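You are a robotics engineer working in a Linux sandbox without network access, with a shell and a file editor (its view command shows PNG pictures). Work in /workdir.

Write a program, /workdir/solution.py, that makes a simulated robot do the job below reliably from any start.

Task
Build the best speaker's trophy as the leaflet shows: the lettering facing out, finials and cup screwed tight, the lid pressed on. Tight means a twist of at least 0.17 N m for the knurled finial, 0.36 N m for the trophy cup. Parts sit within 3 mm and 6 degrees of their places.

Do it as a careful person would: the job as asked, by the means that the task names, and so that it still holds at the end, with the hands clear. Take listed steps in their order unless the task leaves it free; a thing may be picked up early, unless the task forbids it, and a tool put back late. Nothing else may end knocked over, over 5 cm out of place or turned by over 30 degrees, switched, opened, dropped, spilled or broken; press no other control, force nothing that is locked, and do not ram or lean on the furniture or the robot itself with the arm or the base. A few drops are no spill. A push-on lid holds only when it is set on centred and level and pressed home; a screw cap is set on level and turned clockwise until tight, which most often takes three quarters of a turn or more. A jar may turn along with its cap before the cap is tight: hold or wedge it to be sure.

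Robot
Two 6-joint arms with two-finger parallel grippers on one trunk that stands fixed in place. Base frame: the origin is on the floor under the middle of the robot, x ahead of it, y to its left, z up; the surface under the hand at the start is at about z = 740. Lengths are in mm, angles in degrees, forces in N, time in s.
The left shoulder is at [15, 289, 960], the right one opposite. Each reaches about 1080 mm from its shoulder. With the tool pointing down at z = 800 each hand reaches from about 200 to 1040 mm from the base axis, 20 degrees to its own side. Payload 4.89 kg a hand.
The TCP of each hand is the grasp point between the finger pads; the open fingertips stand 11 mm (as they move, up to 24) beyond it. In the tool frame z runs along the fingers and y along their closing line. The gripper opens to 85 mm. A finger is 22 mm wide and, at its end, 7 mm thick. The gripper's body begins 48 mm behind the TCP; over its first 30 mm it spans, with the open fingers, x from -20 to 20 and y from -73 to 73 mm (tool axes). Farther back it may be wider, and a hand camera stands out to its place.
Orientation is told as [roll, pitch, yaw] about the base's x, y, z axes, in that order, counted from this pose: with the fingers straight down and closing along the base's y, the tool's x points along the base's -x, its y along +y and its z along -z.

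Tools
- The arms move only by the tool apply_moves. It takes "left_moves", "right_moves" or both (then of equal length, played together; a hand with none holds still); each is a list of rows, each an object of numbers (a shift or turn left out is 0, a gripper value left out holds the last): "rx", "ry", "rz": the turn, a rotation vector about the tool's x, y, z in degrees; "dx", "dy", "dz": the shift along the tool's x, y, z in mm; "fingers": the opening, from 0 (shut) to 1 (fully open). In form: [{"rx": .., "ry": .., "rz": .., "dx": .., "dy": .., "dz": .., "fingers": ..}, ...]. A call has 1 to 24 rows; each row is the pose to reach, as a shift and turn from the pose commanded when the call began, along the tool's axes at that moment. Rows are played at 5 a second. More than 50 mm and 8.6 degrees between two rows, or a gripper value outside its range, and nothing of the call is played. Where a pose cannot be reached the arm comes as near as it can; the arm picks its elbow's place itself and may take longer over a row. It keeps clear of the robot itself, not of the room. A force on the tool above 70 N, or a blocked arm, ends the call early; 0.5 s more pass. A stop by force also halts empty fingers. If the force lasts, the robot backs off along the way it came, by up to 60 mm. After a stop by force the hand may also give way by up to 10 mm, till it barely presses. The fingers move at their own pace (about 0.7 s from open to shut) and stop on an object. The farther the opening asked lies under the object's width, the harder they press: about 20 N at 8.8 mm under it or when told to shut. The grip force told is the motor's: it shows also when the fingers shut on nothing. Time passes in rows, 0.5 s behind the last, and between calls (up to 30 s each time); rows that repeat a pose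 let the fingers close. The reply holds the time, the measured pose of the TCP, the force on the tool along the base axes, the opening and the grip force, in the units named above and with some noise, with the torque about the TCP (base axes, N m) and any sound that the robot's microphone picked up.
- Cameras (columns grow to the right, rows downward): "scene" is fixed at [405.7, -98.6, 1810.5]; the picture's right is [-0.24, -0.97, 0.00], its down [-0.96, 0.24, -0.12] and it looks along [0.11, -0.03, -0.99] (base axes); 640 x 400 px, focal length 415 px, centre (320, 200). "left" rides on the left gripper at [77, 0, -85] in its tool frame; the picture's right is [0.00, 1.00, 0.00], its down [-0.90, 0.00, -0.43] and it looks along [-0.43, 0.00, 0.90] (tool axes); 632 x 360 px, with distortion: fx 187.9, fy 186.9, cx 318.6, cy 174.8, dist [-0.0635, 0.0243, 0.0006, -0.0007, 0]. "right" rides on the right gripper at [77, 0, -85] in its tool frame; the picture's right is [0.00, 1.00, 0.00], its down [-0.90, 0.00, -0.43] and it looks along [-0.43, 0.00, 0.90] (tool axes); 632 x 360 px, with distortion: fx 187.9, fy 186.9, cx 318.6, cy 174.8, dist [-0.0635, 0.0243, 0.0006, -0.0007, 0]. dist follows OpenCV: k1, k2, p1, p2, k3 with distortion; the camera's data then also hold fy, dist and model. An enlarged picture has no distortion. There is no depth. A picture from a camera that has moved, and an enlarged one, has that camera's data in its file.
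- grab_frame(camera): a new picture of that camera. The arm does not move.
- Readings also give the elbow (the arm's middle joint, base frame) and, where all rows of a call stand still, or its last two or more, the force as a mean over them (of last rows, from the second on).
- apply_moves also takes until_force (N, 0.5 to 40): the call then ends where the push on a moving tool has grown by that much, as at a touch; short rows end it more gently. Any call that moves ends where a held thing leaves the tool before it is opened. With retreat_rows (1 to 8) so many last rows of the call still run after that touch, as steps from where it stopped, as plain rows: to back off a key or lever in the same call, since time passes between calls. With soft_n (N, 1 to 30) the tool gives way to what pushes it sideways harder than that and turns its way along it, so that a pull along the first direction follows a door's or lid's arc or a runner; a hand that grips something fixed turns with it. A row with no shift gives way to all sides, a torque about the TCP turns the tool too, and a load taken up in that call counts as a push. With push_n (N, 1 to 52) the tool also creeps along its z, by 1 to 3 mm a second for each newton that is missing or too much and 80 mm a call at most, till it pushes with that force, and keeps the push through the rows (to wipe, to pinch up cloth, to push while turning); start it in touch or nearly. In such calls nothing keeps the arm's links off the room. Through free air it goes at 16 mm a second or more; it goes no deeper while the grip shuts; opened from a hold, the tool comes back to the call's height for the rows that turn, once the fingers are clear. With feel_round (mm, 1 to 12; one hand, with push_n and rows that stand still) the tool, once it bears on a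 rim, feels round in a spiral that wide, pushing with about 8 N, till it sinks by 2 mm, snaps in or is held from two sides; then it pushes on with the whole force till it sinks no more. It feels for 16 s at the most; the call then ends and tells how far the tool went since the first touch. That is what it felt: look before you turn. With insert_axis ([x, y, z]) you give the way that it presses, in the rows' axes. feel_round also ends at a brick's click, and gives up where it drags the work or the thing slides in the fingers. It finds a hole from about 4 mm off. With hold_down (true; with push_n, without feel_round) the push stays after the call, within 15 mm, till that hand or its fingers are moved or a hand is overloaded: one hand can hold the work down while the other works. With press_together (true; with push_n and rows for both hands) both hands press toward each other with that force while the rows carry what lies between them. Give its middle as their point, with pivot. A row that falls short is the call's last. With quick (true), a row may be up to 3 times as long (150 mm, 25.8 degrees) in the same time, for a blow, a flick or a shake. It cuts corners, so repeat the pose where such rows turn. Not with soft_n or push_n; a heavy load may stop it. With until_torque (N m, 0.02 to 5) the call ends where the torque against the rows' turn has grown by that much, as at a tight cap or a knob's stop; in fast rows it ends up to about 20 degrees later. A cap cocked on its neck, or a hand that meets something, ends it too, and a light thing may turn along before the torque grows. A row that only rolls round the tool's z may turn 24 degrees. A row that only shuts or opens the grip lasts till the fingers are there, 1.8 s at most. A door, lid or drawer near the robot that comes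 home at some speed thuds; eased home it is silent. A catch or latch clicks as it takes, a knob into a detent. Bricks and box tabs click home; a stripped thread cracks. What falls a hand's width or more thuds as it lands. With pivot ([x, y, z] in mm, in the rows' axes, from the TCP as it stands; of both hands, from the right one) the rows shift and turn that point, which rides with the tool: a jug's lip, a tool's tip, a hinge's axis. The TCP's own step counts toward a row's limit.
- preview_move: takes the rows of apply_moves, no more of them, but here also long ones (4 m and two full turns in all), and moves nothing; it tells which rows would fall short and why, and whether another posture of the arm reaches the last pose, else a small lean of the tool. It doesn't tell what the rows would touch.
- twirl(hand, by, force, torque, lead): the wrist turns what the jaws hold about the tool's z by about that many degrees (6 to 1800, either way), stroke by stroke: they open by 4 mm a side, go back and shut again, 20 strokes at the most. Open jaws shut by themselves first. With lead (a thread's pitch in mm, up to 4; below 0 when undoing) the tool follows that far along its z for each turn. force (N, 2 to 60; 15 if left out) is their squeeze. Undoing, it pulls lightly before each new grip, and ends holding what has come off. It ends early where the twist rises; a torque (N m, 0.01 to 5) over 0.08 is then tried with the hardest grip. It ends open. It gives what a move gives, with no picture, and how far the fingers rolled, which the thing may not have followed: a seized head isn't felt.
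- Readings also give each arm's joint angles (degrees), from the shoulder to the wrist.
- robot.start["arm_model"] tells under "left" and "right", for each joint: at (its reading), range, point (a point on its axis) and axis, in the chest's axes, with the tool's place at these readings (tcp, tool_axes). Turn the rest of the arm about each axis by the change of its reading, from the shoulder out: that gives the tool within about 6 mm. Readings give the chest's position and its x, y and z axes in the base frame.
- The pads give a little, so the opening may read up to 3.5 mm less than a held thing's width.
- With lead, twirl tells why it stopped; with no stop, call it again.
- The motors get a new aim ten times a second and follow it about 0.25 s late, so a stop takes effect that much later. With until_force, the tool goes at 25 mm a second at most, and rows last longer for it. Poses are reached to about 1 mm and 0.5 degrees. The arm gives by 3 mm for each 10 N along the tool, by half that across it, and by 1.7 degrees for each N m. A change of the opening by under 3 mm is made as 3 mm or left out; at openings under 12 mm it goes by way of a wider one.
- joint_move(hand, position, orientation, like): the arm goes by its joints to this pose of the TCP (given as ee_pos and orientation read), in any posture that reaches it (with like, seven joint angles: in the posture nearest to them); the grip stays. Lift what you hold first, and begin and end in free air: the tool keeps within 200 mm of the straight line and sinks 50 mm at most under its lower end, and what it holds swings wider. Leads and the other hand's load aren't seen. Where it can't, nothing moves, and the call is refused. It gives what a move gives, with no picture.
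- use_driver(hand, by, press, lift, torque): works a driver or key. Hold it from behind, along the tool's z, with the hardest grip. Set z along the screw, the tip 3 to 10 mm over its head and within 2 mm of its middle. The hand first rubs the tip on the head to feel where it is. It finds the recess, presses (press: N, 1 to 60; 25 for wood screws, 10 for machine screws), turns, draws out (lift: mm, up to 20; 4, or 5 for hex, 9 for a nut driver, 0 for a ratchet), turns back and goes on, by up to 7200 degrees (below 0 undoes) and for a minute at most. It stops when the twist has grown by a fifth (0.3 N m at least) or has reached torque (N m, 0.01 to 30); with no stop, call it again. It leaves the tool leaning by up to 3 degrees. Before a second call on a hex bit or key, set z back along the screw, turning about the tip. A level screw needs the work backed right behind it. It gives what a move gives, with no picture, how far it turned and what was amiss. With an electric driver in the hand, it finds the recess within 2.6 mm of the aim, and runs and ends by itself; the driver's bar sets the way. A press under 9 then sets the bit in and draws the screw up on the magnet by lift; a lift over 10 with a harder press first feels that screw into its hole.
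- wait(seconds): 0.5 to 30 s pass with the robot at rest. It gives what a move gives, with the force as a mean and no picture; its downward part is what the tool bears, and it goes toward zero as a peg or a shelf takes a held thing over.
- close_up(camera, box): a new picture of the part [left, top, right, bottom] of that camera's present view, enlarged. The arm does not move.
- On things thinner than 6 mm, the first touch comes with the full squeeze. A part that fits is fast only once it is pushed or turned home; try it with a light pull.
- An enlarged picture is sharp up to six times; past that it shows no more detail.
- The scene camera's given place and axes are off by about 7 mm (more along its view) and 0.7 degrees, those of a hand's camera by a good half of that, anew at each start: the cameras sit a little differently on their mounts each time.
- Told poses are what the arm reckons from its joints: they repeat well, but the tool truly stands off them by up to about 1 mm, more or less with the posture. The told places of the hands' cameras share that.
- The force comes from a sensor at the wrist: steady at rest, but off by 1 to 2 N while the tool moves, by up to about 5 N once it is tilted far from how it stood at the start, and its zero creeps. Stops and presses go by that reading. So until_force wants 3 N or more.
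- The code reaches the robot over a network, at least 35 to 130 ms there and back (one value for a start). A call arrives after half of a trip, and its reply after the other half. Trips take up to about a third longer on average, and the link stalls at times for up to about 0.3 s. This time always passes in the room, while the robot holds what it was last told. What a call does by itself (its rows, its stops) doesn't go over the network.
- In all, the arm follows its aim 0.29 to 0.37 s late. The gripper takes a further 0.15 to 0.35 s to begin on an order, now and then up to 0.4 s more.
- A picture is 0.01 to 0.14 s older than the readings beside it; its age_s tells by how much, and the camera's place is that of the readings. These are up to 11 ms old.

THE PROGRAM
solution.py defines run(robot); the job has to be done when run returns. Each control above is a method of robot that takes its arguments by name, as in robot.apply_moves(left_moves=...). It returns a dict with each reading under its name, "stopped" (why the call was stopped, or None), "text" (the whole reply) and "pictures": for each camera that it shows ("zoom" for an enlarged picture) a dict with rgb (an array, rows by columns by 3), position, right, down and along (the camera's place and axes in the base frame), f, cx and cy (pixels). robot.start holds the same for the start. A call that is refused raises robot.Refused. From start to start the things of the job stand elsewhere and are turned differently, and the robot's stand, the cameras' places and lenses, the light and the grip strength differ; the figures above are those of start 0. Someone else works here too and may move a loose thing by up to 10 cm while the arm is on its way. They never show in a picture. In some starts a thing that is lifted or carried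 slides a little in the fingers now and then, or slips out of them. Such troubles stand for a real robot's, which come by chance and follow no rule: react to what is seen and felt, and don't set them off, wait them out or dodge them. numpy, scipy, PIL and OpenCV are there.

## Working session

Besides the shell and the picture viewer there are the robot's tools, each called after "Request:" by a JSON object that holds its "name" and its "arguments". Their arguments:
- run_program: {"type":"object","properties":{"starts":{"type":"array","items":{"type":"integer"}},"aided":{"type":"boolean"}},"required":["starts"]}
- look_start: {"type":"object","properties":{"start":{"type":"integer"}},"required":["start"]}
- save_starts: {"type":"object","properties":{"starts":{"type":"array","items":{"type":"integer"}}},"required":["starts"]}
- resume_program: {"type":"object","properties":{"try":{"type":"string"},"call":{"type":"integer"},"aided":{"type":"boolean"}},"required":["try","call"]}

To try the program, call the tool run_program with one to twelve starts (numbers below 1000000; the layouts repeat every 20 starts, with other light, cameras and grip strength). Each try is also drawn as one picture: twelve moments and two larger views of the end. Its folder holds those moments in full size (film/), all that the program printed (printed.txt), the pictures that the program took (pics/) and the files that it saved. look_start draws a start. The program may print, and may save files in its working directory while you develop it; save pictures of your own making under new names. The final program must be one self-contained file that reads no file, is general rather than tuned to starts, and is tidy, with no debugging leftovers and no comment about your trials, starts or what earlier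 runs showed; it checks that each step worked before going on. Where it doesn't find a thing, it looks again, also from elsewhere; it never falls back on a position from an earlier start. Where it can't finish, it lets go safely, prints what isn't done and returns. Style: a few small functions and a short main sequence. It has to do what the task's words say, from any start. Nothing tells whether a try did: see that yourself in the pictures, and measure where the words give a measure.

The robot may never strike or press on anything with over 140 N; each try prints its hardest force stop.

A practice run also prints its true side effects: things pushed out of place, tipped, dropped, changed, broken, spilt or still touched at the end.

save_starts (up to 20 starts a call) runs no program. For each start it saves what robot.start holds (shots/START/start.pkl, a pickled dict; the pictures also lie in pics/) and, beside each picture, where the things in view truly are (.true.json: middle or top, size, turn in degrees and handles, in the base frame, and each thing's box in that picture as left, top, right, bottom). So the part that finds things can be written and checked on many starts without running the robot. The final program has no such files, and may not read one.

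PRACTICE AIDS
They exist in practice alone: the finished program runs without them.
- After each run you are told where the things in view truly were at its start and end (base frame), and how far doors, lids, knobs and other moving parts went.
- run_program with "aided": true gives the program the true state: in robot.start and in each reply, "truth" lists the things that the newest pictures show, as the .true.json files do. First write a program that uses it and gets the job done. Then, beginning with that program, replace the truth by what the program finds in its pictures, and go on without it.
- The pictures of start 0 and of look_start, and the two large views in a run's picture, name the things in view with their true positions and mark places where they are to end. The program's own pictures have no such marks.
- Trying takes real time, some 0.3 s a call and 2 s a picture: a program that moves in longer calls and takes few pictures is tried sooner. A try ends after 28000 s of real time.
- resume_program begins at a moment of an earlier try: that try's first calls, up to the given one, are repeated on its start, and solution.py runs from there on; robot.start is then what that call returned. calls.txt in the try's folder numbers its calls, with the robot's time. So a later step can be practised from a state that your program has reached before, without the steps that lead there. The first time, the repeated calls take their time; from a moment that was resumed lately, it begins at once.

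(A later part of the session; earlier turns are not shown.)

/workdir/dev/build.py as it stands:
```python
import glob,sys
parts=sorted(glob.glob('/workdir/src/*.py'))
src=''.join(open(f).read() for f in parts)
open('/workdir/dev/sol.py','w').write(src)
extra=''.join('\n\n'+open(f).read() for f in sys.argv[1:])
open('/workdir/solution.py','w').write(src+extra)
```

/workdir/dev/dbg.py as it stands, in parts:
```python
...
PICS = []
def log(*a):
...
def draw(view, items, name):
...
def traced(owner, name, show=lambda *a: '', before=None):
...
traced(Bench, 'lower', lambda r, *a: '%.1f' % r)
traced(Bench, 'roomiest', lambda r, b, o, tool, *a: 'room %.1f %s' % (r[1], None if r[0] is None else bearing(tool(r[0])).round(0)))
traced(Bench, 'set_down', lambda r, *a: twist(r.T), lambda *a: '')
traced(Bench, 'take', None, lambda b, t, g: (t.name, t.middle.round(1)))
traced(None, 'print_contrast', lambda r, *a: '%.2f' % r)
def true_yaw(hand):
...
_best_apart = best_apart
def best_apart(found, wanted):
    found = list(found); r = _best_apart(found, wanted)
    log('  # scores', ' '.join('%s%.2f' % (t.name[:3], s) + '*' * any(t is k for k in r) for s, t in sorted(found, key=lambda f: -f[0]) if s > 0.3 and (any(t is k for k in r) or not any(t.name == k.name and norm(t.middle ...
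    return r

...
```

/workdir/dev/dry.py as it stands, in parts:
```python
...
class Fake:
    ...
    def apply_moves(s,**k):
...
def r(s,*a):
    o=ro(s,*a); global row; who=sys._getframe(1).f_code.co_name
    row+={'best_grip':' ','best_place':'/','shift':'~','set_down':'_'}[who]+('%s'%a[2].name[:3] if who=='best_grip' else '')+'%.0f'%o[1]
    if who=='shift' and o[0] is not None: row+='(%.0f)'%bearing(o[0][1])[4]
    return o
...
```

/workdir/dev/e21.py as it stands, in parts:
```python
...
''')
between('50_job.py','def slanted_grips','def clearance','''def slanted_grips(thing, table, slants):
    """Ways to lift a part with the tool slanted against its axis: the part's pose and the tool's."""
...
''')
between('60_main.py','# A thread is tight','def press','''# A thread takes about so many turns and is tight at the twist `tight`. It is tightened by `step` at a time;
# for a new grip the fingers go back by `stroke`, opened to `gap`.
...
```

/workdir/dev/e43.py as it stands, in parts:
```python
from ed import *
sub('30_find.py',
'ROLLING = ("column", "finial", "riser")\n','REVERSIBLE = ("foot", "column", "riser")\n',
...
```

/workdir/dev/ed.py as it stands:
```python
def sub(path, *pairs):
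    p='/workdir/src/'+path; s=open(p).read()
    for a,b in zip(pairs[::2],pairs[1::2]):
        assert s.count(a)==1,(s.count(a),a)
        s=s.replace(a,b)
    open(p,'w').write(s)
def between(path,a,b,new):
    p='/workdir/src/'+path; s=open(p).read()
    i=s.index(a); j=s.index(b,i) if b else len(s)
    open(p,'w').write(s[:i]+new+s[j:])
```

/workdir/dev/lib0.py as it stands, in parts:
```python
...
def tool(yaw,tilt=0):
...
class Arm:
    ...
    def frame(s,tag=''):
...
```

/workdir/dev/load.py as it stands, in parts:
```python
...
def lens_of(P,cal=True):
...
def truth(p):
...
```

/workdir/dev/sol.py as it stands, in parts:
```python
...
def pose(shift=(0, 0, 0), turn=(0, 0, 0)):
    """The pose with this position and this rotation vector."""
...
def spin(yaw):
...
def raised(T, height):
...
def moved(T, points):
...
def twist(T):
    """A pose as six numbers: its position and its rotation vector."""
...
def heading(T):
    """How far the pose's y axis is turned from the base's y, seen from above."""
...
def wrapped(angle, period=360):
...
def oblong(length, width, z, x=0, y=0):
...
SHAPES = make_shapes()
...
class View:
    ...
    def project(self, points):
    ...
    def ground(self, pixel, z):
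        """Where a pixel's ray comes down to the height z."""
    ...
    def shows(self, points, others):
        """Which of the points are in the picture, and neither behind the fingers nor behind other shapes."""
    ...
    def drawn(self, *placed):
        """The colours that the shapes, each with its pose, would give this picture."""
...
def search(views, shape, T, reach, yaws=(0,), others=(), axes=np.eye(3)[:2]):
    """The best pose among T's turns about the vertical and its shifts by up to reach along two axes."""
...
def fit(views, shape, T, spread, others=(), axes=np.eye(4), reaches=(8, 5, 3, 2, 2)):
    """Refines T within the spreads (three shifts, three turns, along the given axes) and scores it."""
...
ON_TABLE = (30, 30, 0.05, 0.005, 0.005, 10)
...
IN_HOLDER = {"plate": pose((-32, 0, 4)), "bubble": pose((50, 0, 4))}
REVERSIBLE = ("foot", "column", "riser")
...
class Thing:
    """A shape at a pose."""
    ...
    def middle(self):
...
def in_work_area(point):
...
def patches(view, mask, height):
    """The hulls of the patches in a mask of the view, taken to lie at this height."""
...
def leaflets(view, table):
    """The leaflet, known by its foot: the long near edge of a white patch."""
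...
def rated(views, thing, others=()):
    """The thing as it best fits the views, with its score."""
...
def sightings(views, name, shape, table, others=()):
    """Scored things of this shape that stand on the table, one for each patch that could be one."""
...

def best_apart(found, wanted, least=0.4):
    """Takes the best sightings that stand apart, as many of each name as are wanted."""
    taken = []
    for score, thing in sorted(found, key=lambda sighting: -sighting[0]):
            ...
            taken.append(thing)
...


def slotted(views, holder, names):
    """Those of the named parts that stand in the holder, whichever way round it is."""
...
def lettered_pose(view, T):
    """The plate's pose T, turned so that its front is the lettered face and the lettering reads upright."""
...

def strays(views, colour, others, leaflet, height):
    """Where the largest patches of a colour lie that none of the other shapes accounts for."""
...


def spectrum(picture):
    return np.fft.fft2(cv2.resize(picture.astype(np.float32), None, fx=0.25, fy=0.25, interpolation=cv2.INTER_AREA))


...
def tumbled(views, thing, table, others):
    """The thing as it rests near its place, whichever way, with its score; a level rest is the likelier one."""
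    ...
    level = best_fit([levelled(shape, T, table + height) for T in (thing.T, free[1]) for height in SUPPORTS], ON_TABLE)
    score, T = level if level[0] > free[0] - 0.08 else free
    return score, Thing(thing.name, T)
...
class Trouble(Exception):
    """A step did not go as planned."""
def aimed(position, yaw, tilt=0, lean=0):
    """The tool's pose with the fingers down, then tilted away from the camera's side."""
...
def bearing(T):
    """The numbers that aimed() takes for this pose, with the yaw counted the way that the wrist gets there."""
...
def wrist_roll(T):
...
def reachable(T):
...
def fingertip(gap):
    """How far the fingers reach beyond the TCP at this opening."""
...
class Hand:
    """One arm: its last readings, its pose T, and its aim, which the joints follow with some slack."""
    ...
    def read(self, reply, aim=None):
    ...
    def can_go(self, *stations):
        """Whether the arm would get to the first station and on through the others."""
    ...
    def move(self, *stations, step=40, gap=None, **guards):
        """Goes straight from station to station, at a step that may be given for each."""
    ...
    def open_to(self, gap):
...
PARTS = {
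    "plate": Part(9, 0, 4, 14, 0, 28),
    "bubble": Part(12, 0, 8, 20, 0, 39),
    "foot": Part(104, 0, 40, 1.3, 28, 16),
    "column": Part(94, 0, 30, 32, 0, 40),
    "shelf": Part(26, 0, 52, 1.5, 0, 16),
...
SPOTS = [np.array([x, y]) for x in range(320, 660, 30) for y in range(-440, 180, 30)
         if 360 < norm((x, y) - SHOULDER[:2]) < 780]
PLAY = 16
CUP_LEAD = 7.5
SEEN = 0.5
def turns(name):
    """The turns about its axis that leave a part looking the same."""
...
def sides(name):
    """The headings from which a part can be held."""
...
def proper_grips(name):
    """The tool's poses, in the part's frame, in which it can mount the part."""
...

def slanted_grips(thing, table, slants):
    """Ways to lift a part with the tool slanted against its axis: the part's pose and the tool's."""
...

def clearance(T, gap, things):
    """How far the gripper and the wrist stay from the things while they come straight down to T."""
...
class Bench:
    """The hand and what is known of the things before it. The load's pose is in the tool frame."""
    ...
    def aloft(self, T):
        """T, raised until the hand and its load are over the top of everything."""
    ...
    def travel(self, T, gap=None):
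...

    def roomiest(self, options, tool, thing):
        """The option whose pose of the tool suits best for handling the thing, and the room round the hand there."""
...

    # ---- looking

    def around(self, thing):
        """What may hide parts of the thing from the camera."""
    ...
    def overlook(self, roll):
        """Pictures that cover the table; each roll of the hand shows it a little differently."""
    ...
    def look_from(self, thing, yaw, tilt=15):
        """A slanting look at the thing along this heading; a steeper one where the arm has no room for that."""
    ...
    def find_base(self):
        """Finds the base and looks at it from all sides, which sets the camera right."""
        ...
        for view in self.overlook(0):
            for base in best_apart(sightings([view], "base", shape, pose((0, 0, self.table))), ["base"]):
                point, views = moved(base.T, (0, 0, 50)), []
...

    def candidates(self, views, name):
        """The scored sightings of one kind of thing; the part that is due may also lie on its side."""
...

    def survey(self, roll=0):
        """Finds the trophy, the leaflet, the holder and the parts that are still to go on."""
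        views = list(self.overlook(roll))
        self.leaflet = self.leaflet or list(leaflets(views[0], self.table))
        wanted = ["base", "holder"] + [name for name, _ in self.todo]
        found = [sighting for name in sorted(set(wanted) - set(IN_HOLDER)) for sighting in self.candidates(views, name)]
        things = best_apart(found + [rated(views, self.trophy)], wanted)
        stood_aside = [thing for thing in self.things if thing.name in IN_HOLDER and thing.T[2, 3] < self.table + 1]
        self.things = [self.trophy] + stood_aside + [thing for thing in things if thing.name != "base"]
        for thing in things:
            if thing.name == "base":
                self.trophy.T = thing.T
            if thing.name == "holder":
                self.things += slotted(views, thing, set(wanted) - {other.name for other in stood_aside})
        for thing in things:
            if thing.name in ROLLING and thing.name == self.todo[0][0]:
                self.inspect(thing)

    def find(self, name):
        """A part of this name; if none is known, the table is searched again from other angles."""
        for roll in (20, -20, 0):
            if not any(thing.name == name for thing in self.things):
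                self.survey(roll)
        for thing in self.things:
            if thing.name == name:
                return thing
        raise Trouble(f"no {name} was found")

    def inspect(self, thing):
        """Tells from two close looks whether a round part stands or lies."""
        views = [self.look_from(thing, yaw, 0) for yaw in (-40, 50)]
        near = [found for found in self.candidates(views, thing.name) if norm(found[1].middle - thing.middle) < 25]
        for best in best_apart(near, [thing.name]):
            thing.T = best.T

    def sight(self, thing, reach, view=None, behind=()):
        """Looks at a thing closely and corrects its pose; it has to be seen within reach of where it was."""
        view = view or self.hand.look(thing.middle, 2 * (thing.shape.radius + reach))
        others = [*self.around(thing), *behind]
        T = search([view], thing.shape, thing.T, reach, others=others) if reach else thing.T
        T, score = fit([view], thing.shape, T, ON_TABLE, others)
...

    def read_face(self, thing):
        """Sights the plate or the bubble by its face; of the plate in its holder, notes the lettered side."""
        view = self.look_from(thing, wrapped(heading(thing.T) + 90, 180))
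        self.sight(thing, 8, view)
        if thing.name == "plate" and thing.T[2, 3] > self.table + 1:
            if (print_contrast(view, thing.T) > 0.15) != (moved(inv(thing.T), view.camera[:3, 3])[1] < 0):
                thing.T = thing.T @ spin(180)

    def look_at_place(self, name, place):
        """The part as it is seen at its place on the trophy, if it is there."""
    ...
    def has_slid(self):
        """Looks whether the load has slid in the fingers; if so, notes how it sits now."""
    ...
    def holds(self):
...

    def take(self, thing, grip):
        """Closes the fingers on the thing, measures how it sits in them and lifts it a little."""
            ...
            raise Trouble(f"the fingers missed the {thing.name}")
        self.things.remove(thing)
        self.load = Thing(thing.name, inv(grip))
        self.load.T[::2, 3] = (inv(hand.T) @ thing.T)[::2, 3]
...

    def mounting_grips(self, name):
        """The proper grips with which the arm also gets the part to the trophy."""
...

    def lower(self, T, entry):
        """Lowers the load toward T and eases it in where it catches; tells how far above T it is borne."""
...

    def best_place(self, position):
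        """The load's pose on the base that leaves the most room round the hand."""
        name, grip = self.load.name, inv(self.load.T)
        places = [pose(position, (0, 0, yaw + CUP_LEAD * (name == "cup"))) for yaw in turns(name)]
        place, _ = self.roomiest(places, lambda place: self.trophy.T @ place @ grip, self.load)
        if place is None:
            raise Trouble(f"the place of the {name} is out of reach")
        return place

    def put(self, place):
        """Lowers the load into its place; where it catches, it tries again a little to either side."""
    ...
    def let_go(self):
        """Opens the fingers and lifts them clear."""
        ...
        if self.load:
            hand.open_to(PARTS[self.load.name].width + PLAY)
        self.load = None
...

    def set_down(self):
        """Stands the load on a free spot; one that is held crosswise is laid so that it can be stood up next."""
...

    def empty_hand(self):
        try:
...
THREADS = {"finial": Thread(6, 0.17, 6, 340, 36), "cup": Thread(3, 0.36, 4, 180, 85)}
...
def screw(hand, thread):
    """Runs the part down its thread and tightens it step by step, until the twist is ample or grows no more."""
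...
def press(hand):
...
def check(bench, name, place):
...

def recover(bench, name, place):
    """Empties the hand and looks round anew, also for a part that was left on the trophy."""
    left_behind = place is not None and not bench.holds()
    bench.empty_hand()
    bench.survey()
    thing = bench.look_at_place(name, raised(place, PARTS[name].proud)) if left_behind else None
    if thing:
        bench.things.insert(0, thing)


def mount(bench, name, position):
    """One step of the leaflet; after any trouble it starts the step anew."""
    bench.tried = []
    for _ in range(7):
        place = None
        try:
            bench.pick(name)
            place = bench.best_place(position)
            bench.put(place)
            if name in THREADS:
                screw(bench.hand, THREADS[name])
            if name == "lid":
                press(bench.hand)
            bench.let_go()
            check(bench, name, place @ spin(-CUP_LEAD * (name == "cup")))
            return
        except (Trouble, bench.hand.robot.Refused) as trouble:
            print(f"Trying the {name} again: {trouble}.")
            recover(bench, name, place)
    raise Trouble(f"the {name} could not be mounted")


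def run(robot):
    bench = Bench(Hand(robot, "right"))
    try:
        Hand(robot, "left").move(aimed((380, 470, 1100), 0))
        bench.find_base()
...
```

View /tmp/m.png

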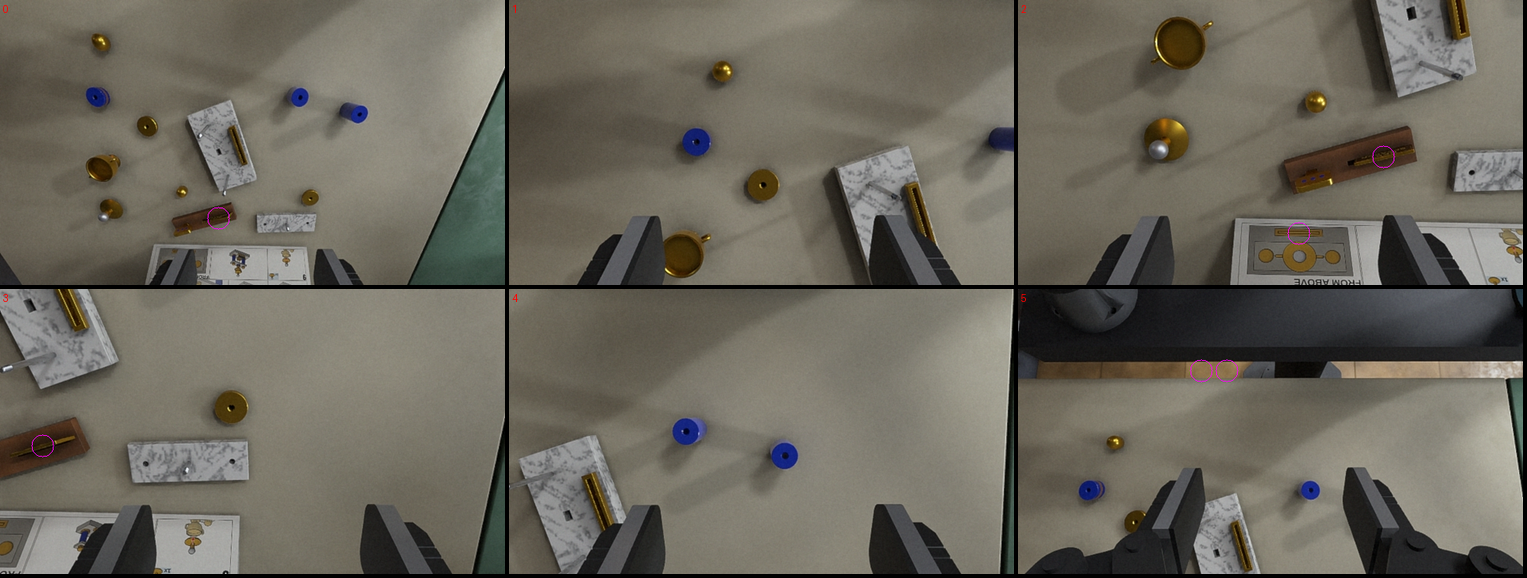

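```bash
cd /workdir/dev; export OMP_NUM_THREADS=1; cat > e44.py <<'EOF'
from ed import *
between('30_find.py','def strays(','def spectrum(','''def strays(views, colour, others, leaflet, table):
    """Where patches of a colour show more than once that none of the other shapes accounts for, the largest first."""
    found, points = [], []
    for view in views:
        known = cv2.dilate((view.drawn(*others) == colour).astype(np.uint8), np.ones((7, 7)))
        for ring in patches(view, (view.colours == colour) & (known == 0), table + 25):
            point, size = np.r_[cv2.minAreaRect(ring)[0], table + 25], cv2.contourArea(ring)
            behind = view.ground(view.project(point), table + 1)
            if size > 150 and in_work_area(point[:2]) and view.shows(behind[None], leaflet)[0]:
                found.append((size, point))
    for _, point in sorted(found, key=lambda patch: -patch[0]):
        near = [other for _, other in found if norm(point - other) < 30]
        if len(near) > 1 and all(norm(point - other) > 35 for other in points):
            points.append(np.mean(near, axis=0))
    return points


''')
sub('30_find.py','free[0] - 0.08','free[0] - 0.1')

between('50_job.py','def slanted_grips(','def clearance(','''def slanted_grips(thing, slants):
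    """Ways to lift a part with the tool slanted against its axis: the part's pose and the tool's."""
    name, floor, turned_over = thing.name, thing.points[:, 2].min(), pose(2 * thing.shape.middle, (180, 0, 0))
    yaws = sides(name) if thing.upright else range(0, 360, 90 if name in ("plate", "bubble", "shelf") else 15)
    for rest in [thing.T, thing.T @ turned_over][:1 + (name in REVERSIBLE)]:
        for yaw, slant in product(yaws, np.outer(slants, (-1, 1)).flat):
            grip = aimed((0, 0, PARTS[name].hold), yaw, slant)
            if span(name, grip) < 81 and (rest @ grip)[2, 2] < -0.65 and abs((rest @ grip)[2, 1]) < 0.5:
                tip = fingertip(span(name, grip))
                T = rest @ grip @ pose((0, 0, 9 - tip))
                yield rest, raised(T, max(floor + 0.7 - moved(T, oblong(22, 1, tip))[:, 2].min(), 0))


def span(name, grip):
    """How wide a part is between the fingers of a tool that has this pose in the part's frame."""
    points = SHAPES[name].points
    return np.ptp(points[points[:, 2] >= PARTS[name].tip] @ grip[:3, 1])


def opening(name, grip, more=0):
    return min(round(span(name, grip)) + PLAY + more, 85)


''')
between('50_job.py','    def roomiest(','    # ---- looking','''    def room(self, thing, way):
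        """The room round the hand when the thing and the tool have these poses; none if the arm does not get there."""
        rest, T = way
        if not (reachable(T) and reachable(self.aloft(T))):
            return -np.inf
        others = [other for other in self.things + self.leaflet if other is not thing]
        return min(clearance(T, opening(thing.name, inv(rest) @ T), others), 15)

    def roomiest(self, thing, ways):
        """Of these poses for the thing and the tool, the pair that suits best, and the room round the hand there."""
        rated_ways = []
        for rest, T in ways:
            room, (tilt, lean) = self.room(thing, (rest, T)), abs(bearing(T)[4:])
            repeats = sum(norm(twist(inv(T) @ earlier)) < 25 for earlier in self.tried)
            rated_ways.append((room - abs(wrist_roll(T)) / 40 - tilt / 10 - lean / 2 - 4 * repeats, (rest, T), room))
        for _, (rest, T), room in sorted(rated_ways, key=lambda rating: -rating[0])[:12]:
            if room > -np.inf and self.hand.can_go(self.aloft(T), T):
                return (rest, T), room
        return None, -np.inf

''')
sub('50_job.py','sightings([view], "base", shape, pose((0, 0, self.table)))','sightings([view], "base", shape, self.table)')
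between('50_job.py','    def candidates(','    def sight(','''    def survey(self, roll=0):
        """Finds the trophy, the leaflet, the holder and those of the remaining parts that stand as they should."""
        views, trophy, wanted = list(self.overlook(roll)), self.trophy, ["holder"] + [name for name, _ in self.todo]
        self.leaflet = self.leaflet or list(leaflets(views[0], self.table))
        found = [rated(views, trophy), *sightings(views, "base", trophy.shape, self.table)]
        for name in sorted(set(wanted) - set(IN_HOLDER)):
            found += sightings(views, name, SHAPES[name], self.table, [(trophy.shape, trophy.T)])
        self.things = [trophy]
        for thing in best_apart(found, wanted + ["base"]):
            if thing.name == "base":
                trophy.T = thing.T
            else:
                self.things += [thing] + (slotted(views, thing, wanted) if thing.name == "holder" else [])
        return views

    def inspect(self, thing):
        """From three close looks: how well the thing is seen near its place, and how it rests there."""
        views = [self.look_from(thing, yaw, tilt) for yaw, tilt in ((-70, 0), (0, 15), (70, 0))]
        return tumbled(views, thing, self.table, self.around(thing))

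    def look_for(self, name, views):
        """Looks closely at the surveyed parts of this name and, while one is missing, at strays of their colour."""
        shape, wanted, found = SHAPES[name], [other for other, _ in self.todo if other == name], []
        seen = [thing for thing in self.things if thing.name == name]
        points = strays(views, shape.main_colour, self.around(None), [(leaf.shape, leaf.T) for leaf in self.leaflet],
                        self.table)
        self.things = [thing for thing in self.things if thing.name != name]
        for thing in seen + [Thing(name, pose(point - shape.middle)) for point in points[:3]]:
            if len(best_apart(found, wanted, 0.6)) < len(wanted):
                found.append(self.inspect(thing))
        sure = best_apart(found, wanted, SEEN)
        self.things += sure + [thing for thing in seen if not any(map(thing.shares_place, sure))]

    def find(self, name):
        """A part of this name; if none is known, the table is searched again from other angles."""
        for roll in (20, -20, 0):
            if not any(thing.name == name for thing in self.things):
                self.look_for(name, self.survey(roll))
        for thing in self.things:
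            if thing.name == name:
                return thing
        raise Trouble(f"no {name} was found")

''')
between('50_job.py','    def read_face(','    def look_at_place(','''    def read_face(self, thing):
        """Sights the plate or the bubble by its face, and notes which way round the lettering is."""
        view = self.look_from(thing, wrapped(heading(thing.T) + 90, 180))
        self.sight(thing, 8, view)
        if thing.name == "plate":
            thing.T = lettered_pose(view, thing.T)

''')
between('50_job.py','    def take(','        self.things.remove(thing)','''    def take(self, thing, way):
        """Closes the fingers on the thing, measures how it sits in them and lifts it a little."""
        hand, name, part, grip = self.hand, thing.name, PARTS[thing.name], inv(way[0]) @ way[1]
        self.tried.append(way[1])
        self.travel(raised(way[1], 45 if name in IN_HOLDER else 85 - part.tip), opening(name, grip, 6))
        thing.T = way[0]
        self.sight(thing, 3 if name in IN_HOLDER else 20)
        T = thing.T @ grip
        hand.open_to(opening(name, grip))
        if not hand.move(raised(T, hand.aim[2, 3] - T[2, 3] - 5), raised(T, 4), T, step=(5, 5, 2), until_force=6):
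            raise Trouble(f"the hand met something on its way down to the {name}")
        hand.open_to(0)
        if not part.width - min(4, part.width / 3) < hand.gap < span(name, grip) + 4:
            hand.open_to(opening(name, grip))
            raise Trouble(f"the fingers missed the {name}")
''')
sub('50_job.py','self.load = Thing(thing.name, inv(grip))','self.load = Thing(name, inv(grip))')
between('50_job.py','    def mounting_grips(','    def lower(','''    def mounting_ways(self, thing):
        """The part's pose and the tool's, for each proper grip with which the arm also gets it to the trophy."""
        return [(thing.T, thing.T @ grip) for grip in proper_grips(thing.name)
                if thing.upright and any(reachable(self.trophy.T @ spin(yaw) @ grip) for yaw in turns(thing.name))]

    def shifting_way(self, thing):
        """The best slanted grip and its room: one that can stand the part up, or else one across it."""
        righting, crosswise = [self.roomiest(thing, slanted_grips(thing, slants)) for slants in (RIGHTING, CROSSWISE)]
        return righting if righting[1] > min(crosswise[1], 4) else crosswise

    def pick(self, name):
        """Takes up a part; one that has fallen, is hemmed in or is too far away is first stood on a free spot."""
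        thing = self.find(name)
        for _ in range(5):
            if name in IN_HOLDER:
                self.read_face(thing)
            way, room = self.roomiest(thing, self.mounting_ways(thing))
            shift, more_room = self.shifting_way(thing) if room < 1 else (None, room)
            if more_room <= max(room + 2, -8):
                break
            fallen = not thing.upright
            self.take(thing, shift)
            thing, way = self.set_down(), None
            if fallen and name != "plate":
                thing.T = self.inspect(thing)[1].T
        if way is None:
            raise Trouble(f"the {name} cannot be gripped where it is")
        self.take(thing, way)

''')
between('50_job.py','    def best_place(','    def put(','''    def best_place(self, position):
        """The load's pose on the base that leaves the most room round the hand."""
        name = self.load.name
        places = [self.trophy.T @ pose(position, (0, 0, yaw + CUP_LEAD * (name == "cup"))) for yaw in turns(name)]
        way, _ = self.roomiest(self.load, [(T, T @ inv(self.load.T)) for T in places])
        if way is None:
            raise Trouble(f"the place of the {name} is out of reach")
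        return inv(self.trophy.T) @ way[0]

''')
sub('50_job.py','hand.open_to(PARTS[self.load.name].width + PLAY)','hand.open_to(opening(self.load.name, inv(self.load.T)))',
'PLAY = 16\n','RIGHTING, CROSSWISE = (15, 30, 45), (90, 135)\nPLAY = 16\n')
between('50_job.py','    def set_down(','    def empty_hand(','''    def free_spot(self, wanted):
        """A place on the table near the hand, with so much room round the load if that can be had."""
        points = np.vstack([moved(thing.T, thing.shape.skin) for thing in self.things + self.leaflet])

        def merit(spot):
            room = (norm(points[:, :2] - spot, axis=1) - (points[:, 2] - self.table) / 3).min()
            return min(room - self.load.shape.radius, wanted) - norm(spot - self.hand.T[:2, 3]) / 20

        return pose((*max(SPOTS, key=merit), self.table))

    def handy(self, thing):
        """Whether a part that is set down like this could be taken again, and a plate be read."""
        ways = self.mounting_ways(thing) if thing.upright else slanted_grips(thing, RIGHTING)
        readable = thing.name != "plate" or not thing.upright or thing.T[0, 1] > 0.4
        return readable and any(self.room(thing, way) > 4 for way in ways)

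    def set_down(self):
        """Stands the load on a free spot; one that is held across is laid so that it can be stood up next."""
        load, rest = self.load, np.eye(4)
        if load.T[2, 2] > -0.5:
            rest = aimed((0, 0, 0), 0, np.degrees(np.arctan(load.T[2, 2] / load.T[0, 2]))) @ load.T
            rest[:3, 3] -= (*moved(rest, load.shape.middle)[:2], moved(rest, load.shape.points)[:, 2].min())
        spot = self.free_spot(60 if rest[2, 2] > 0.9 else 100)
        places = [spot @ spin(yaw) @ rest for yaw in range(0, 360, 30)]
        for choice in ([T for T in places if self.handy(Thing(load.name, T))], places):
            way, _ = self.roomiest(load, [(T, T @ inv(load.T)) for T in choice])
            if way:
                self.travel(raised(way[1], 50))
                self.has_slid()
                self.lower(way[0] @ inv(load.T), 4)
                self.let_go()
                self.things.insert(0, Thing(load.name, way[0]))
                return self.things[0]
        raise Trouble(f"there is no free spot for the {load.name}")

''')
between('60_main.py','def recover(','def run(','''def recover(bench, name, place):
    """Empties the hand and looks round anew for the part, which may have fallen or been left on the trophy."""
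    left_behind = place is not None and not bench.holds()
    bench.empty_hand()
    views = bench.survey()
    thing = bench.look_at_place(name, raised(place, PARTS[name].proud)) if left_behind else None
    if thing:
        bench.things.insert(0, thing)
    else:
        bench.look_for(name, views)


def mount(bench, name, position):
    """One step of the leaflet; after any trouble it starts the step anew."""
    bench.tried, place = [], None
    for attempt in range(8):
        try:
            if attempt:
                recover(bench, name, place)
            place = None
            bench.pick(name)
            place = bench.best_place(position)
            bench.put(place)
            if name in THREADS:
                screw(bench.hand, THREADS[name])
            if name == "lid":
                press(bench.hand)
            bench.let_go()
            check(bench, name, place @ spin(-CUP_LEAD * (name == "cup")))
            return
        except (Trouble, bench.hand.robot.Refused) as trouble:
            print(f"Trouble with the {name}: {trouble}.")
    raise Trouble(f"the {name} could not be mounted")


''')
EOF
python e44.py; cat ../src/*.py > sol.py; python - <<'EOF'
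from load import *
for n in PARTS: print(n, PARTS[n].width, [round(span(n,g),1) for g in proper_grips(n)[:3]], round(span(n,aimed((0,0,0),90)),1))
# lying rest check
for s in (90,-90,135,-135):
    L=inv(aimed((0,0,20),90,s)); rest=aimed((0,0,0),0,np.degrees(np.arctan(L[2,2]/L[0,2])))@L; print(s,L[2,2].round(2),rest[:3,2].round(2))
EOF
grep -h "lid" -A14 ../runs/024_start10[0-3]/log.txt | grep "open_" | cut -c1-90 | head -12
```

```text
plate 4 [np.float64(4.0), np.float64(4.0)] 70.0
bubble 8 [np.float64(8.0), np.float64(8.0)] 44.0
foot 40 [np.float64(40.0), np.float64(39.8), np.float64(40.0)] 40.0
column 30 [np.float64(30.0), np.float64(29.9), np.float64(30.0)] 30.0
shelf 52 [np.float64(51.6), np.float64(51.6)] 149.7
finial 25 [np.float64(25.0), np.float64(24.9), np.float64(25.0)] 25.0
riser 34 [np.float64(34.0), np.float64(33.9), np.float64(34.0)] 34.0
cup 53 [np.float64(53.0), np.float64(53.0)] 80.0
lid 21 [np.float64(21.9), np.float64(21.8), np.float64(21.9)] 21.9
90 -0.0 [1. 0. 0.]
-90 -0.0 [-1.  0.  0.]
135 0.71 [ 0. -0. -1.]
-135 0.71 [-0.  0. -1.]
t90.2 open_ 754.6 -149.9 827.4 95.1 0.1 -0.1 g20.3/0 F 0.1 0.2 0.5 Q -0.01 0.01 0.00 j-84 
t95.2 open_ 754.9 -149.7 782.2 95.1 0.1 -0.1 g3.8/24 F 0.2 -0.1 0.8 Q 0.01 0.02 0.00 j-84 
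t264.6 open_ 496.3 -92.8 849.9 32.2 -27.9 0.2 g56.3/0 F -0.2 0.1 0.7 Q 0.03 -0.06 -0.02 j-
t271.7 open_ 497.9 -94.0 766.9 33.1 -28.0 0.2 g39.9/28 F -0.4 0.2 0.5 Q 0.00 -0.10 0.00 j-
t807.9 open_ 560.9 -311.5 848.7 0.1 -0.1 0.1 g36.8/0 F -0.5 0.2 0.6 Q -0.02 -0.08 -0.01 j-
t813.9 open_ 562.2 -312.3 780.5 -0.4 -0.1 0.1 g19.9/28 F -0.4 0.4 0.7 Q -0.08 -0.08 0.00 j
t837.5 open_ 641.6 -144.1 971.4 10.1 0.3 0.1 g36.8/0 F -0.6 0.7 0.2 Q -0.10 -0.10 0.00 j3 
t93.3 open_ 677.3 -69.0 827.4 95.3 -0.1 0.0 g20.0/0 F 0.5 0.2 0.4 Q -0.02 0.07 -0.01 j-76 
t98.7 open_ 677.6 -71.2 782.7 95.3 -0.1 0.0 g4.0/37 F 0.4 0.6 0.5 Q -0.09 0.08 -0.01 j-77 
t585.8 open_ 583.9 -426.0 849.3 -17.7 0.1 0.1 g41.2/0 F 1.8 -0.4 0.2 Q 0.09 0.25 -0.01 j2 
t592.4 open_ 583.7 -426.1 768.2 -17.2 0.1 0.1 g24.8/40 F 1.2 -0.1 0.6 Q 0.02 0.19 -0.03 j2
t843.8 open_ 664.2 -307.4 849.2 -0.4 -0.0 -0.1 g37.6/0 F 0.7 0.1 -0.1 Q 0.00 0.10 -0.02 j-
```

```bash
cd /workdir/dev; export OMP_NUM_THREADS=1; cat > e45.py <<'EOF'
from ed import *
sub('50_job.py','np.degrees(np.arctan(load.T[2, 2] / load.T[0, 2]))','-np.degrees(np.arctan(load.T[2, 2] / load.T[0, 2]))',
'''        if not part.width - min(4, part.width / 3) < hand.gap < span(name, grip) + 4:
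''','''        if abs(hand.gap - np.clip(hand.gap, part.width, span(name, grip) + 1)) > min(4, part.width / 3):
''','min(crosswise[1], 4)','min(crosswise[1], 2)')
s=open('dbg.py').read()
s=s.replace("""lambda r, b, o, tool, *a: 'room %.1f %s' % (r[1], None if r[0] is None else bearing(tool(r[0])).round(0)))""","""lambda r, *a: 'room %.1f %s' % (r[1], None if r[0] is None else bearing(r[0][1]).round(0)))""")
s=s.replace("""traced(None, 'print_contrast', lambda r, *a: '%.2f' % r)""","""traced(None, 'lettered_pose', lambda r, v, T: (twist(inv(T) @ r)[3:].round(), 'top', r[:3, 2].round(1), 'front', -r[:3, 1].round(1)))
traced(None, 'strays', lambda r, *a: [p[:2].round().tolist() for p in r])
_tumbled = tumbled
def tumbled(views, thing, table, others):
    s, t = _tumbled(views, thing, table, others)
    draw(views[1], [(t.shape, t.T, (255, 0, 255))], f'n{len(PICS) - 2:03d}_tumbled_{t.name}.jpg')
    near = [(k['name'], k['centre'], k['tilt']) for k in (PICS[-2]['truth'] or []) if norm(np.array(k['centre']) - t.middle) < 25]
    log('  # tumbled', len(PICS) - 3, t.name, '%.2f' % s, t.middle.round(1), 'tilt %.0f' % np.degrees(np.arccos(np.clip(t.T[2, 2], -1, 1))), 'from', thing.middle.round(), near)
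    return s, t""")
s=s.replace("""def best_apart(found, wanted):
    found = list(found); r = _best_apart(found, wanted)
    log(""","""def best_apart(found, wanted, least=0.4):
    found = list(found); r = _best_apart(found, wanted, least)
    if least == 0.4: log(""")
s=s.replace("lambda b, t, g: (t.name, t.middle.round(1)))","lambda b, t, w: (t.name, t.middle.round(1), 'span %.0f' % span(t.name, inv(w[0]) @ w[1]), 'slant %.0f' % np.degrees(np.arccos(np.clip(-w[0][:3, 2] @ w[1][:3, 2], -1, 1)))))")
open('dbg.py','w').write(s)
s=open('dry.py').read()
s=s.replace("""row+={'best_grip':' ','best_place':'/','shift':'~','set_down':'_'}[who]+('%s'%a[2].name[:3] if who=='best_grip' else '')+'%.0f'%o[1]
    if who=='shift' and""","""row+={'pick':' ','best_place':'/','set_down':'_'}.get(who,'~')+('%s'%a[0].name[:3] if who=='pick' else '')+'%.0f'%o[1]
    if who not in ('pick','best_place','set_down') and""")
open('dry.py','w').write(s)
EOF
python e45.py; cat ../src/*.py > sol.py; python - <<'EOF'
from load import *
for s in (90,-90,135,-135):
    L=inv(aimed((0,0,20),90,s)); rest=aimed((0,0,0),0,-np.degrees(np.arctan(L[2,2]/L[0,2])))@L; print(s,L[2,2].round(2),rest[:3,2].round(2))
EOF
(timeout 500 python dry.py 0 1 2 3 4 5 6 7 8 9 > /tmp/a.txt 2>&1 & timeout 500 python dry.py 10 11 12 13 14 15 16 17 18 19 > /tmp/b.txt 2>&1; wait); cat /tmp/a.txt /tmp/b.txt; cat tfind.py
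```

```text
90 -0.0 [1. 0. 0.]
-90 -0.0 [-1.  0.  0.]
135 0.71 [ 1. -0.  0.]
-135 0.71 [-1.  0.  0.]
0  pla2/7 bub8/8 foo*/3 foo*/4 col*/10 col*/11 she*/* fin*/6 fin*/6 ris*/5 cup*/* lid*/12 t611 j171 d743 leaf99 cpu7
1  pla2/7 bub8/8 foo*/4 foo*/3 col*/10 col*/11 she12/* fin*/6 fin*/6 ris*/5 cup*/* lid*/12 t616 j171 d761 leaf20 cpu8
2  pla2/7 bub8/8 foo*/3 foo*/4 col*/10 col*/11 she*/* fin*/6 fin*/6 ris*/5 cup*/* lid*/12 t622 j171 d676 leaf67 cpu7
3  pla2/7 bub8/8 foo*/3 foo*/4 col*/10 col*/11 she*/* fin*/6 fin*/6 ris7/5 cup*/* lid*/12 t621 j171 d798 leaf51 cpu7
4  pla2/7 bub8/8 foo13/4 foo*/3 col*/10 col*/11 she*/* fin*/6 fin*/6 ris*/5 cup*/* lid*/12 t627 j171 d766 leaf42 cpu7
5  pla2/7 bub8/8 foo*/4 foo*/3 col*/10 col*/11 she*/* fin*/6 fin*/6 ris*/5 cup*/* lid*/12 t624 j171 d768 leaf35 cpu7
6  pla2/7 bub8/8 foo*/3 foo*/4 col*/10 col*/11 she-inf~*(*)~-inf_* she*/* fin*/6 fin*/6 ris5/5 cup*/* lid*/12 t627 j171 d779 leaf16 cpu9
7  pla2/7 bub8/8 foo*/3 foo*/4 col*/10 col*/11 she*/* fin*/6 fin*/6 ris*/5 cup*/* lid*/12 t598 j171 d709 leaf31 cpu8
8  pla2/7 bub8/8 foo*/3 foo*/4 col*/10 col*/11 she*/* fin-4~*(*)~-inf_* fin*/6 fin5/6 ris*/5 cup*/* lid*/12 t642 j171 d696 leaf32 cpu9
9  pla2/7 bub8/8 foo*/4 foo*/3 col*/10 col*/11 she*/* fin14/6 fin*/6 ris*/5 cup*/* lid*/12 t637 j171 d764 leaf99 cpu6
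10  pla2/7 bub8/8 foo*/3 foo*/4 col*/10 col*/11 she*/* fin*/6 fin*/6 ris14/5 cup*/* lid*/12 t606 j171 d783 leaf71 cpu7
11  pla2/7 bub8/8 foo*/3 foo*/4 col*/10 col*/11 she*/* fin*/6 fin*/6 ris*/5 cup8/* lid*/12 t594 j171 d782 leaf18 cpu9
12  pla2/7 bub8/8 foo*/3 foo*/4 col*/10 col*/11 she*/* fin*/6 fin*/6 ris*/5 cup*/* lid*/12 t612 j171 d766 leaf45 cpu7
13  pla2/7 bub8/8 foo13/3 foo*/4 col*/10 col*/11 she*/* fin*/6 fin-4~*(*)~-inf_* fin*/6 ris*/5 cup*/* lid*/12 t645 j171 d760 leaf37 cpu9
14  pla2/7 bub8/8 foo*/3 foo*/4 col*/10 col*/11 she13/* fin*/6 fin*/6 ris*/5 cup*/* lid*/12 t614 j171 d759 leaf22 cpu7
15  pla2/7 bub8/8 foo*/3 foo*/4 col*/10 col*/11 she*/* fin*/6 fin*/6 ris*/5 cup*/* lid*/12 t602 j171 d752 leaf22 cpu8
16  pla2/7 bub6/8 foo*/3 foo*/4 col*/10 col*/11 she*/* fin*/6 fin*/6 ris*/5 cup*/* lid9/12 t599 j171 d796 leaf28 cpu9
17  pla2/7 bub8/8 foo12/3 foo*/4 col*/10 col*/11 she-inf~*(*)~-inf_* she*/* fin*/6 fin*/6 ris*/5 cup*/* lid*/12 t626 j171 d787 leaf32 cpu9
18  pla2/7 bub8/8 foo*/4 foo*/3 col*/10 col*/11 she*/* fin*/6 fin*/6 ris*/5 cup*/* lid*/12 t617 j171 d793 leaf17 cpu7
19  pla2/7 bub8/8 foo*/3 foo*/4 col*/10 col*/11 she*/* fin*/6 fin*/6 ris*/5 cup*/* lid*/12 t619 j171 d787 leaf37 cpu7
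from load import *
wanted='base holder foot foot column column shelf riser finial finial cup lid'.split()
for d in sys.argv[1:]:
    P=load(d); lens=Lens()
    try: lens.__dict__=pickle.load(open(d+'/lens2.pkl','rb'))
    except FileNotFoundError: lens=lens_of(P)
    n=5 if '012' in d else 6
    V=[view(p,lens) for p in P[7:7+n]]; tr=list({(t['name'],tuple(t['centre'])):t for p in P[7:7+n] for t in p['truth']}.values()); t0=time.time()
    F=[f for n in sorted(set(wanted)) for f in sightings(V,n,SHAPES[n],pose((0,0,740)))]
    tk=best_apart(F,wanted); row=''
    for t in sorted(tr,key=lambda t:t['name']):
        n=NAMES.get(t['name'])
        if n not in wanted: continue
        c=[(norm(k.T[:2,3]-t['centre'][:2]),wrapped(heading(k.T)-t['yaw'],PERIOD.get(n,1)),[f[0] for f in F if f[1] is k][0]) for k in tk if k.name==n]
        c=min(c) if c else None
        rival=max([f[0] for f in F if f[1].name!=n and norm(f[1].T[:2,3]-t['centre'][:2])<30]+[0])
        row+=f' {n[:3]}:'+(f'{c[2]*100:.0f}/{rival*100:.0f}' if c and c[0]<12 and abs(c[1])<6 else f'BAD{np.array(c)}')
    far=max([(f[0],f[1].name) for f in F if all(norm(f[1].T[:2,3]-t['centre'][:2])>30 for t in tr if t['name'] in NAMES)]+[(0,'')])
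    print(d[-2:],row,'far %.2f %s'%far,round(time.time()-t0),flush=True)
```

```bash
cd /workdir/dev; export OMP_NUM_THREADS=1; sed -i 's/SHAPES\[n\],pose((0,0,740)))/SHAPES[n],740)/' tfind.py; (timeout 550 python tfind.py ../runs/026_start12[0-5] > /tmp/a.txt 2>&1 &  timeout 550 python tfind.py ../runs/026_start12[6-9] ../runs/026_start13* > /tmp/b.txt 2>&1; wait); cat /tmp/a.txt /tmp/b.txt
cat > t22.py <<'EOF'
from load import *
import re
for d in sys.argv[1:]:
    P=load(d); lens=lens_of(P); L=open(d+'/log.txt').read()
    m=re.search(r'# (\d+) sight plate.*\n *# print_contrast (.*)',L); k=int(m[1]); v=view(P[k],lens)
    T=[T for n,T,t in truth(P[k]) if n=='plate'][0]
    T=fit([v],SHAPES['plate'],T,ON_TABLE)[0]
    out=[]
    for T0 in (T,T@spin(180)):
        def tr(fr,ev,a):
            def loc(fr,ev,a):
                if ev=='return': p=fr.f_locals['pattern']**.5; out.append('%.2f lo%.2f hi%.2f'%((p[14:30]**2).mean()**.5,p[5:11].mean(),p[23:29].mean()))
                return loc
            return loc if fr.f_code.co_name=='lettered_pose' else None
        sys.settrace(tr); R=lettered_pose(v,T0); sys.settrace(None); out.append(str(twist(inv(T)@R)[3:].round()))
    print(d[-3:],m[2],out)
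EOF
python t22.py ../runs/026*
```

```text
20  foo:94/33 foo:88/22 fin:74/0 fin:87/0 she:79/0 ris:83/20 bas:64/0 col:75/35 col:79/42 cup:72/23 lid:72/16 far 0.59 holder 26
21  foo:96/36 foo:90/33 fin:98/0 fin:99/16 she:83/0 hol:62/21 ris:89/46 bas:71/0 col:70/46 col:87/38 cup:72/15 lid:78/23 far 0.19 foot 20
22  foo:90/27 foo:85/26 fin:93/0 fin:97/0 she:87/11 hol:58/0 ris:97/48 bas:77/24 col:80/39 col:89/37 cup:71/16 lid:85/30 far 0.17 foot 22
23  foo:95/39 foo:97/27 fin:96/0 fin:96/0 she:94/13 ris:91/49 bas:75/0 col:95/16 col:92/31 cup:72/19 lid:84/14 far 0.68 holder 25
24  foo:92/27 foo:95/33 fin:91/0 fin:96/0 she:89/12 hol:65/23 ris:89/9 bas:78/0 col:89/47 col:78/32 cup:71/0 lid:83/22 far 0.13 foot 26
25  foo:89/33 foo:91/33 fin:88/0 fin:96/0 she:83/0 hol:71/13 ris:96/45 bas:79/6 col:85/48 col:72/53 cup:75/21 lid:83/30 far 0.17 foot 21
26  foo:91/31 foo:98/37 fin:94/0 fin:97/0 she:86/11 ris:85/51 bas:79/0 col:98/44 col:89/51 cup:66/21 lid:79/15 far 0.65 holder 29
27  foo:99/29 foo:97/34 fin:100/16 fin:96/11 she:81/12 ris:89/45 bas:72/0 col:98/58 col:72/31 cup:78/10 lid:78/14 far 0.63 holder 22
28  foo:95/31 foo:93/31 fin:79/0 fin:92/0 she:84/11 ris:98/21 bas:73/0 col:70/26 col:88/39 cup:72/0 lid:76/17 far 0.61 holder 22
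29  foo:91/37 foo:93/37 fin:95/0 fin:94/12 she:90/9 hol:58/23 ris:82/6 bas:76/24 col:92/41 col:72/34 cup:77/18 lid:85/17 far 0.30 finial 22
30  foo:84/32 foo:86/38 fin:85/0 fin:74/0 she:84/0 hol:65/23 ris:80/18 bas:76/23 col:74/48 col:92/36 cup:73/25 lid:80/13 far 0.32 finial 22
31  foo:92/32 foo:95/34 fin:90/12 fin:94/0 she:86/11 hol:64/0 ris:95/48 bas:67/0 col:87/27 col:98/25 cup:76/21 lid:80/17 far 0.16 foot 28
120 0.52 ['0.53 lo0.02 hi0.47', '[ 0. -0. -0.]', '0.53 lo0.02 hi0.47', '[ 0. -0. -0.]']
121 0.55 ['0.55 lo0.01 hi0.48', '[-0. -0. -0.]', '0.55 lo0.01 hi0.48', '[-0.  0. -0.]']
122 0.46 ['0.45 lo0.02 hi0.42', '[ 0. -0.  0.]', '0.46 lo0.02 hi0.42', '[ 0. -0. -0.]']
123 0.62 ['0.61 lo0.01 hi0.56', '[ 0. -0.  0.]', '0.62 lo0.01 hi0.56', '[ 0. -0. -0.]']
124 0.51 ['0.51 lo0.03 hi0.45', '[ 0.  0. -0.]', '0.51 lo0.03 hi0.45', '[ 0.  0. -0.]']
125 0.53 ['0.53 lo0.03 hi0.47', '[-0.  0.  0.]', '0.53 lo0.03 hi0.47', '[-0.  0. -0.]']
126 0.52 ['0.53 lo0.02 hi0.47', '[0. 0. 0.]', '0.53 lo0.02 hi0.47', '[-0.  0. -0.]']
127 0.61 ['0.61 lo0.02 hi0.54', '[-0. -0. -0.]', '0.61 lo0.02 hi0.54', '[-0. -0. -0.]']
128 0.53 ['0.53 lo0.02 hi0.48', '[-0.  0.  0.]', '0.53 lo0.02 hi0.48', '[-0.  0. -0.]']
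129 0.52 ['0.53 lo0.02 hi0.47', '[ 0.  0. -0.]', '0.53 lo0.02 hi0.47', '[ 0.  0. -0.]']
130 0.52 ['0.52 lo0.03 hi0.47', '[ 0. -0.  0.]', '0.52 lo0.03 hi0.47', '[ 0. -0. -0.]']
131 0.51 ['0.57 lo0.12 hi0.48', '[0. 0. 0.]', '0.57 lo0.12 hi0.48', '[ 0.  0. -0.]']
```

```bash
cd /workdir; cat > dev/x12.py <<'EOF'
TESTS = ['plate', 'bubble', 'cup']
class Done(BaseException): pass
def fumble(b, rng):
    hand, name = b.hand, b.load.name
    if name in IN_HOLDER and rng.uniform() < 0.6:
        A = b.aloft(hand.aim)
        way = b.trophy.middle - A[:3, 3]; way[2] = 0; way /= norm(way)
        way = moved(spin(rng.choice([-70, 70]) + rng.uniform(-20, 20)), way)
        A = pose(way * rng.uniform(0, 120)) @ A
        hand.move(b.aloft(hand.aim), A)
        rows = hand.rows([pose(way * 20 * k) @ A for k in range(1, 6)])
        rows[0]['fingers'] = (PARTS[name].width + 12) / 85
    else:
        a = rng.uniform(0, 2 * np.pi); way = np.array([np.cos(a), np.sin(a), 0])
        tilt = {'plate': rng.uniform(0, 5), 'bubble': rng.uniform(0, 6), 'cup': rng.uniform(15, 35)}.get(name, rng.uniform(15, 30))
        A = raised(hand.aim, rng.uniform(15, 90))
        hand.move(A, step=35)
        A = A @ pose(turn=way * tilt)
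        hand.move(A)
        side = rng.uniform(2, 7) if name in IN_HOLDER else rng.uniform(0, 12)
        rows = hand.rows([pose(way * side * k + (0, 0, 10 * k)) @ A for k in range(1, 6)])
        rows[0]['fingers'] = (PARTS[name].width + 8) / 85
    hand.read(hand.robot.apply_moves(right_moves=rows)); hand.open_to(0)
_put = Bench.put
DONE = set()
def put(self, place):
    name = self.load.name
    if name not in DONE:
        DONE.add(name)
        fumble(self, np.random.default_rng(int(abs(self.hand.T[0, 3] * 1000))))
        raise Trouble('forced drop')
    if name not in IN_HOLDER:
        self.set_down()
        raise Done
    return _put(self, place)
Bench.put = put
def run(robot):
    b = Bench(Hand(robot, 'right')); hand = b.hand
    Hand(robot, 'left').move(aimed((380, 470, 1100), 0))
    b.find_base(); b.survey()
    for name in TESTS:
        step = next(s for s in b.todo if s[0] == name)
        try:
            mount(b, *step); b.todo.remove(step); print('MOUNTED', name)
        except Done: print('REGRIPPED', name)
        except Trouble as e:
            print('FAILED', name, e); b.empty_hand()
    hand.move(raised(b.aloft(hand.aim), 30))
EOF
python dev/build.py dev/dbg.py dev/x12.py; python - <<'EOF'
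import sys; sys.path.insert(0,'/workdir/dev')
import os; os.chdir('/tmp')
exec(open('/workdir/solution.py').read())
EOF
python -m pyflakes dev/sol.py 2>&1 | head
```

```text
python3.13: No module named pyflakes
```

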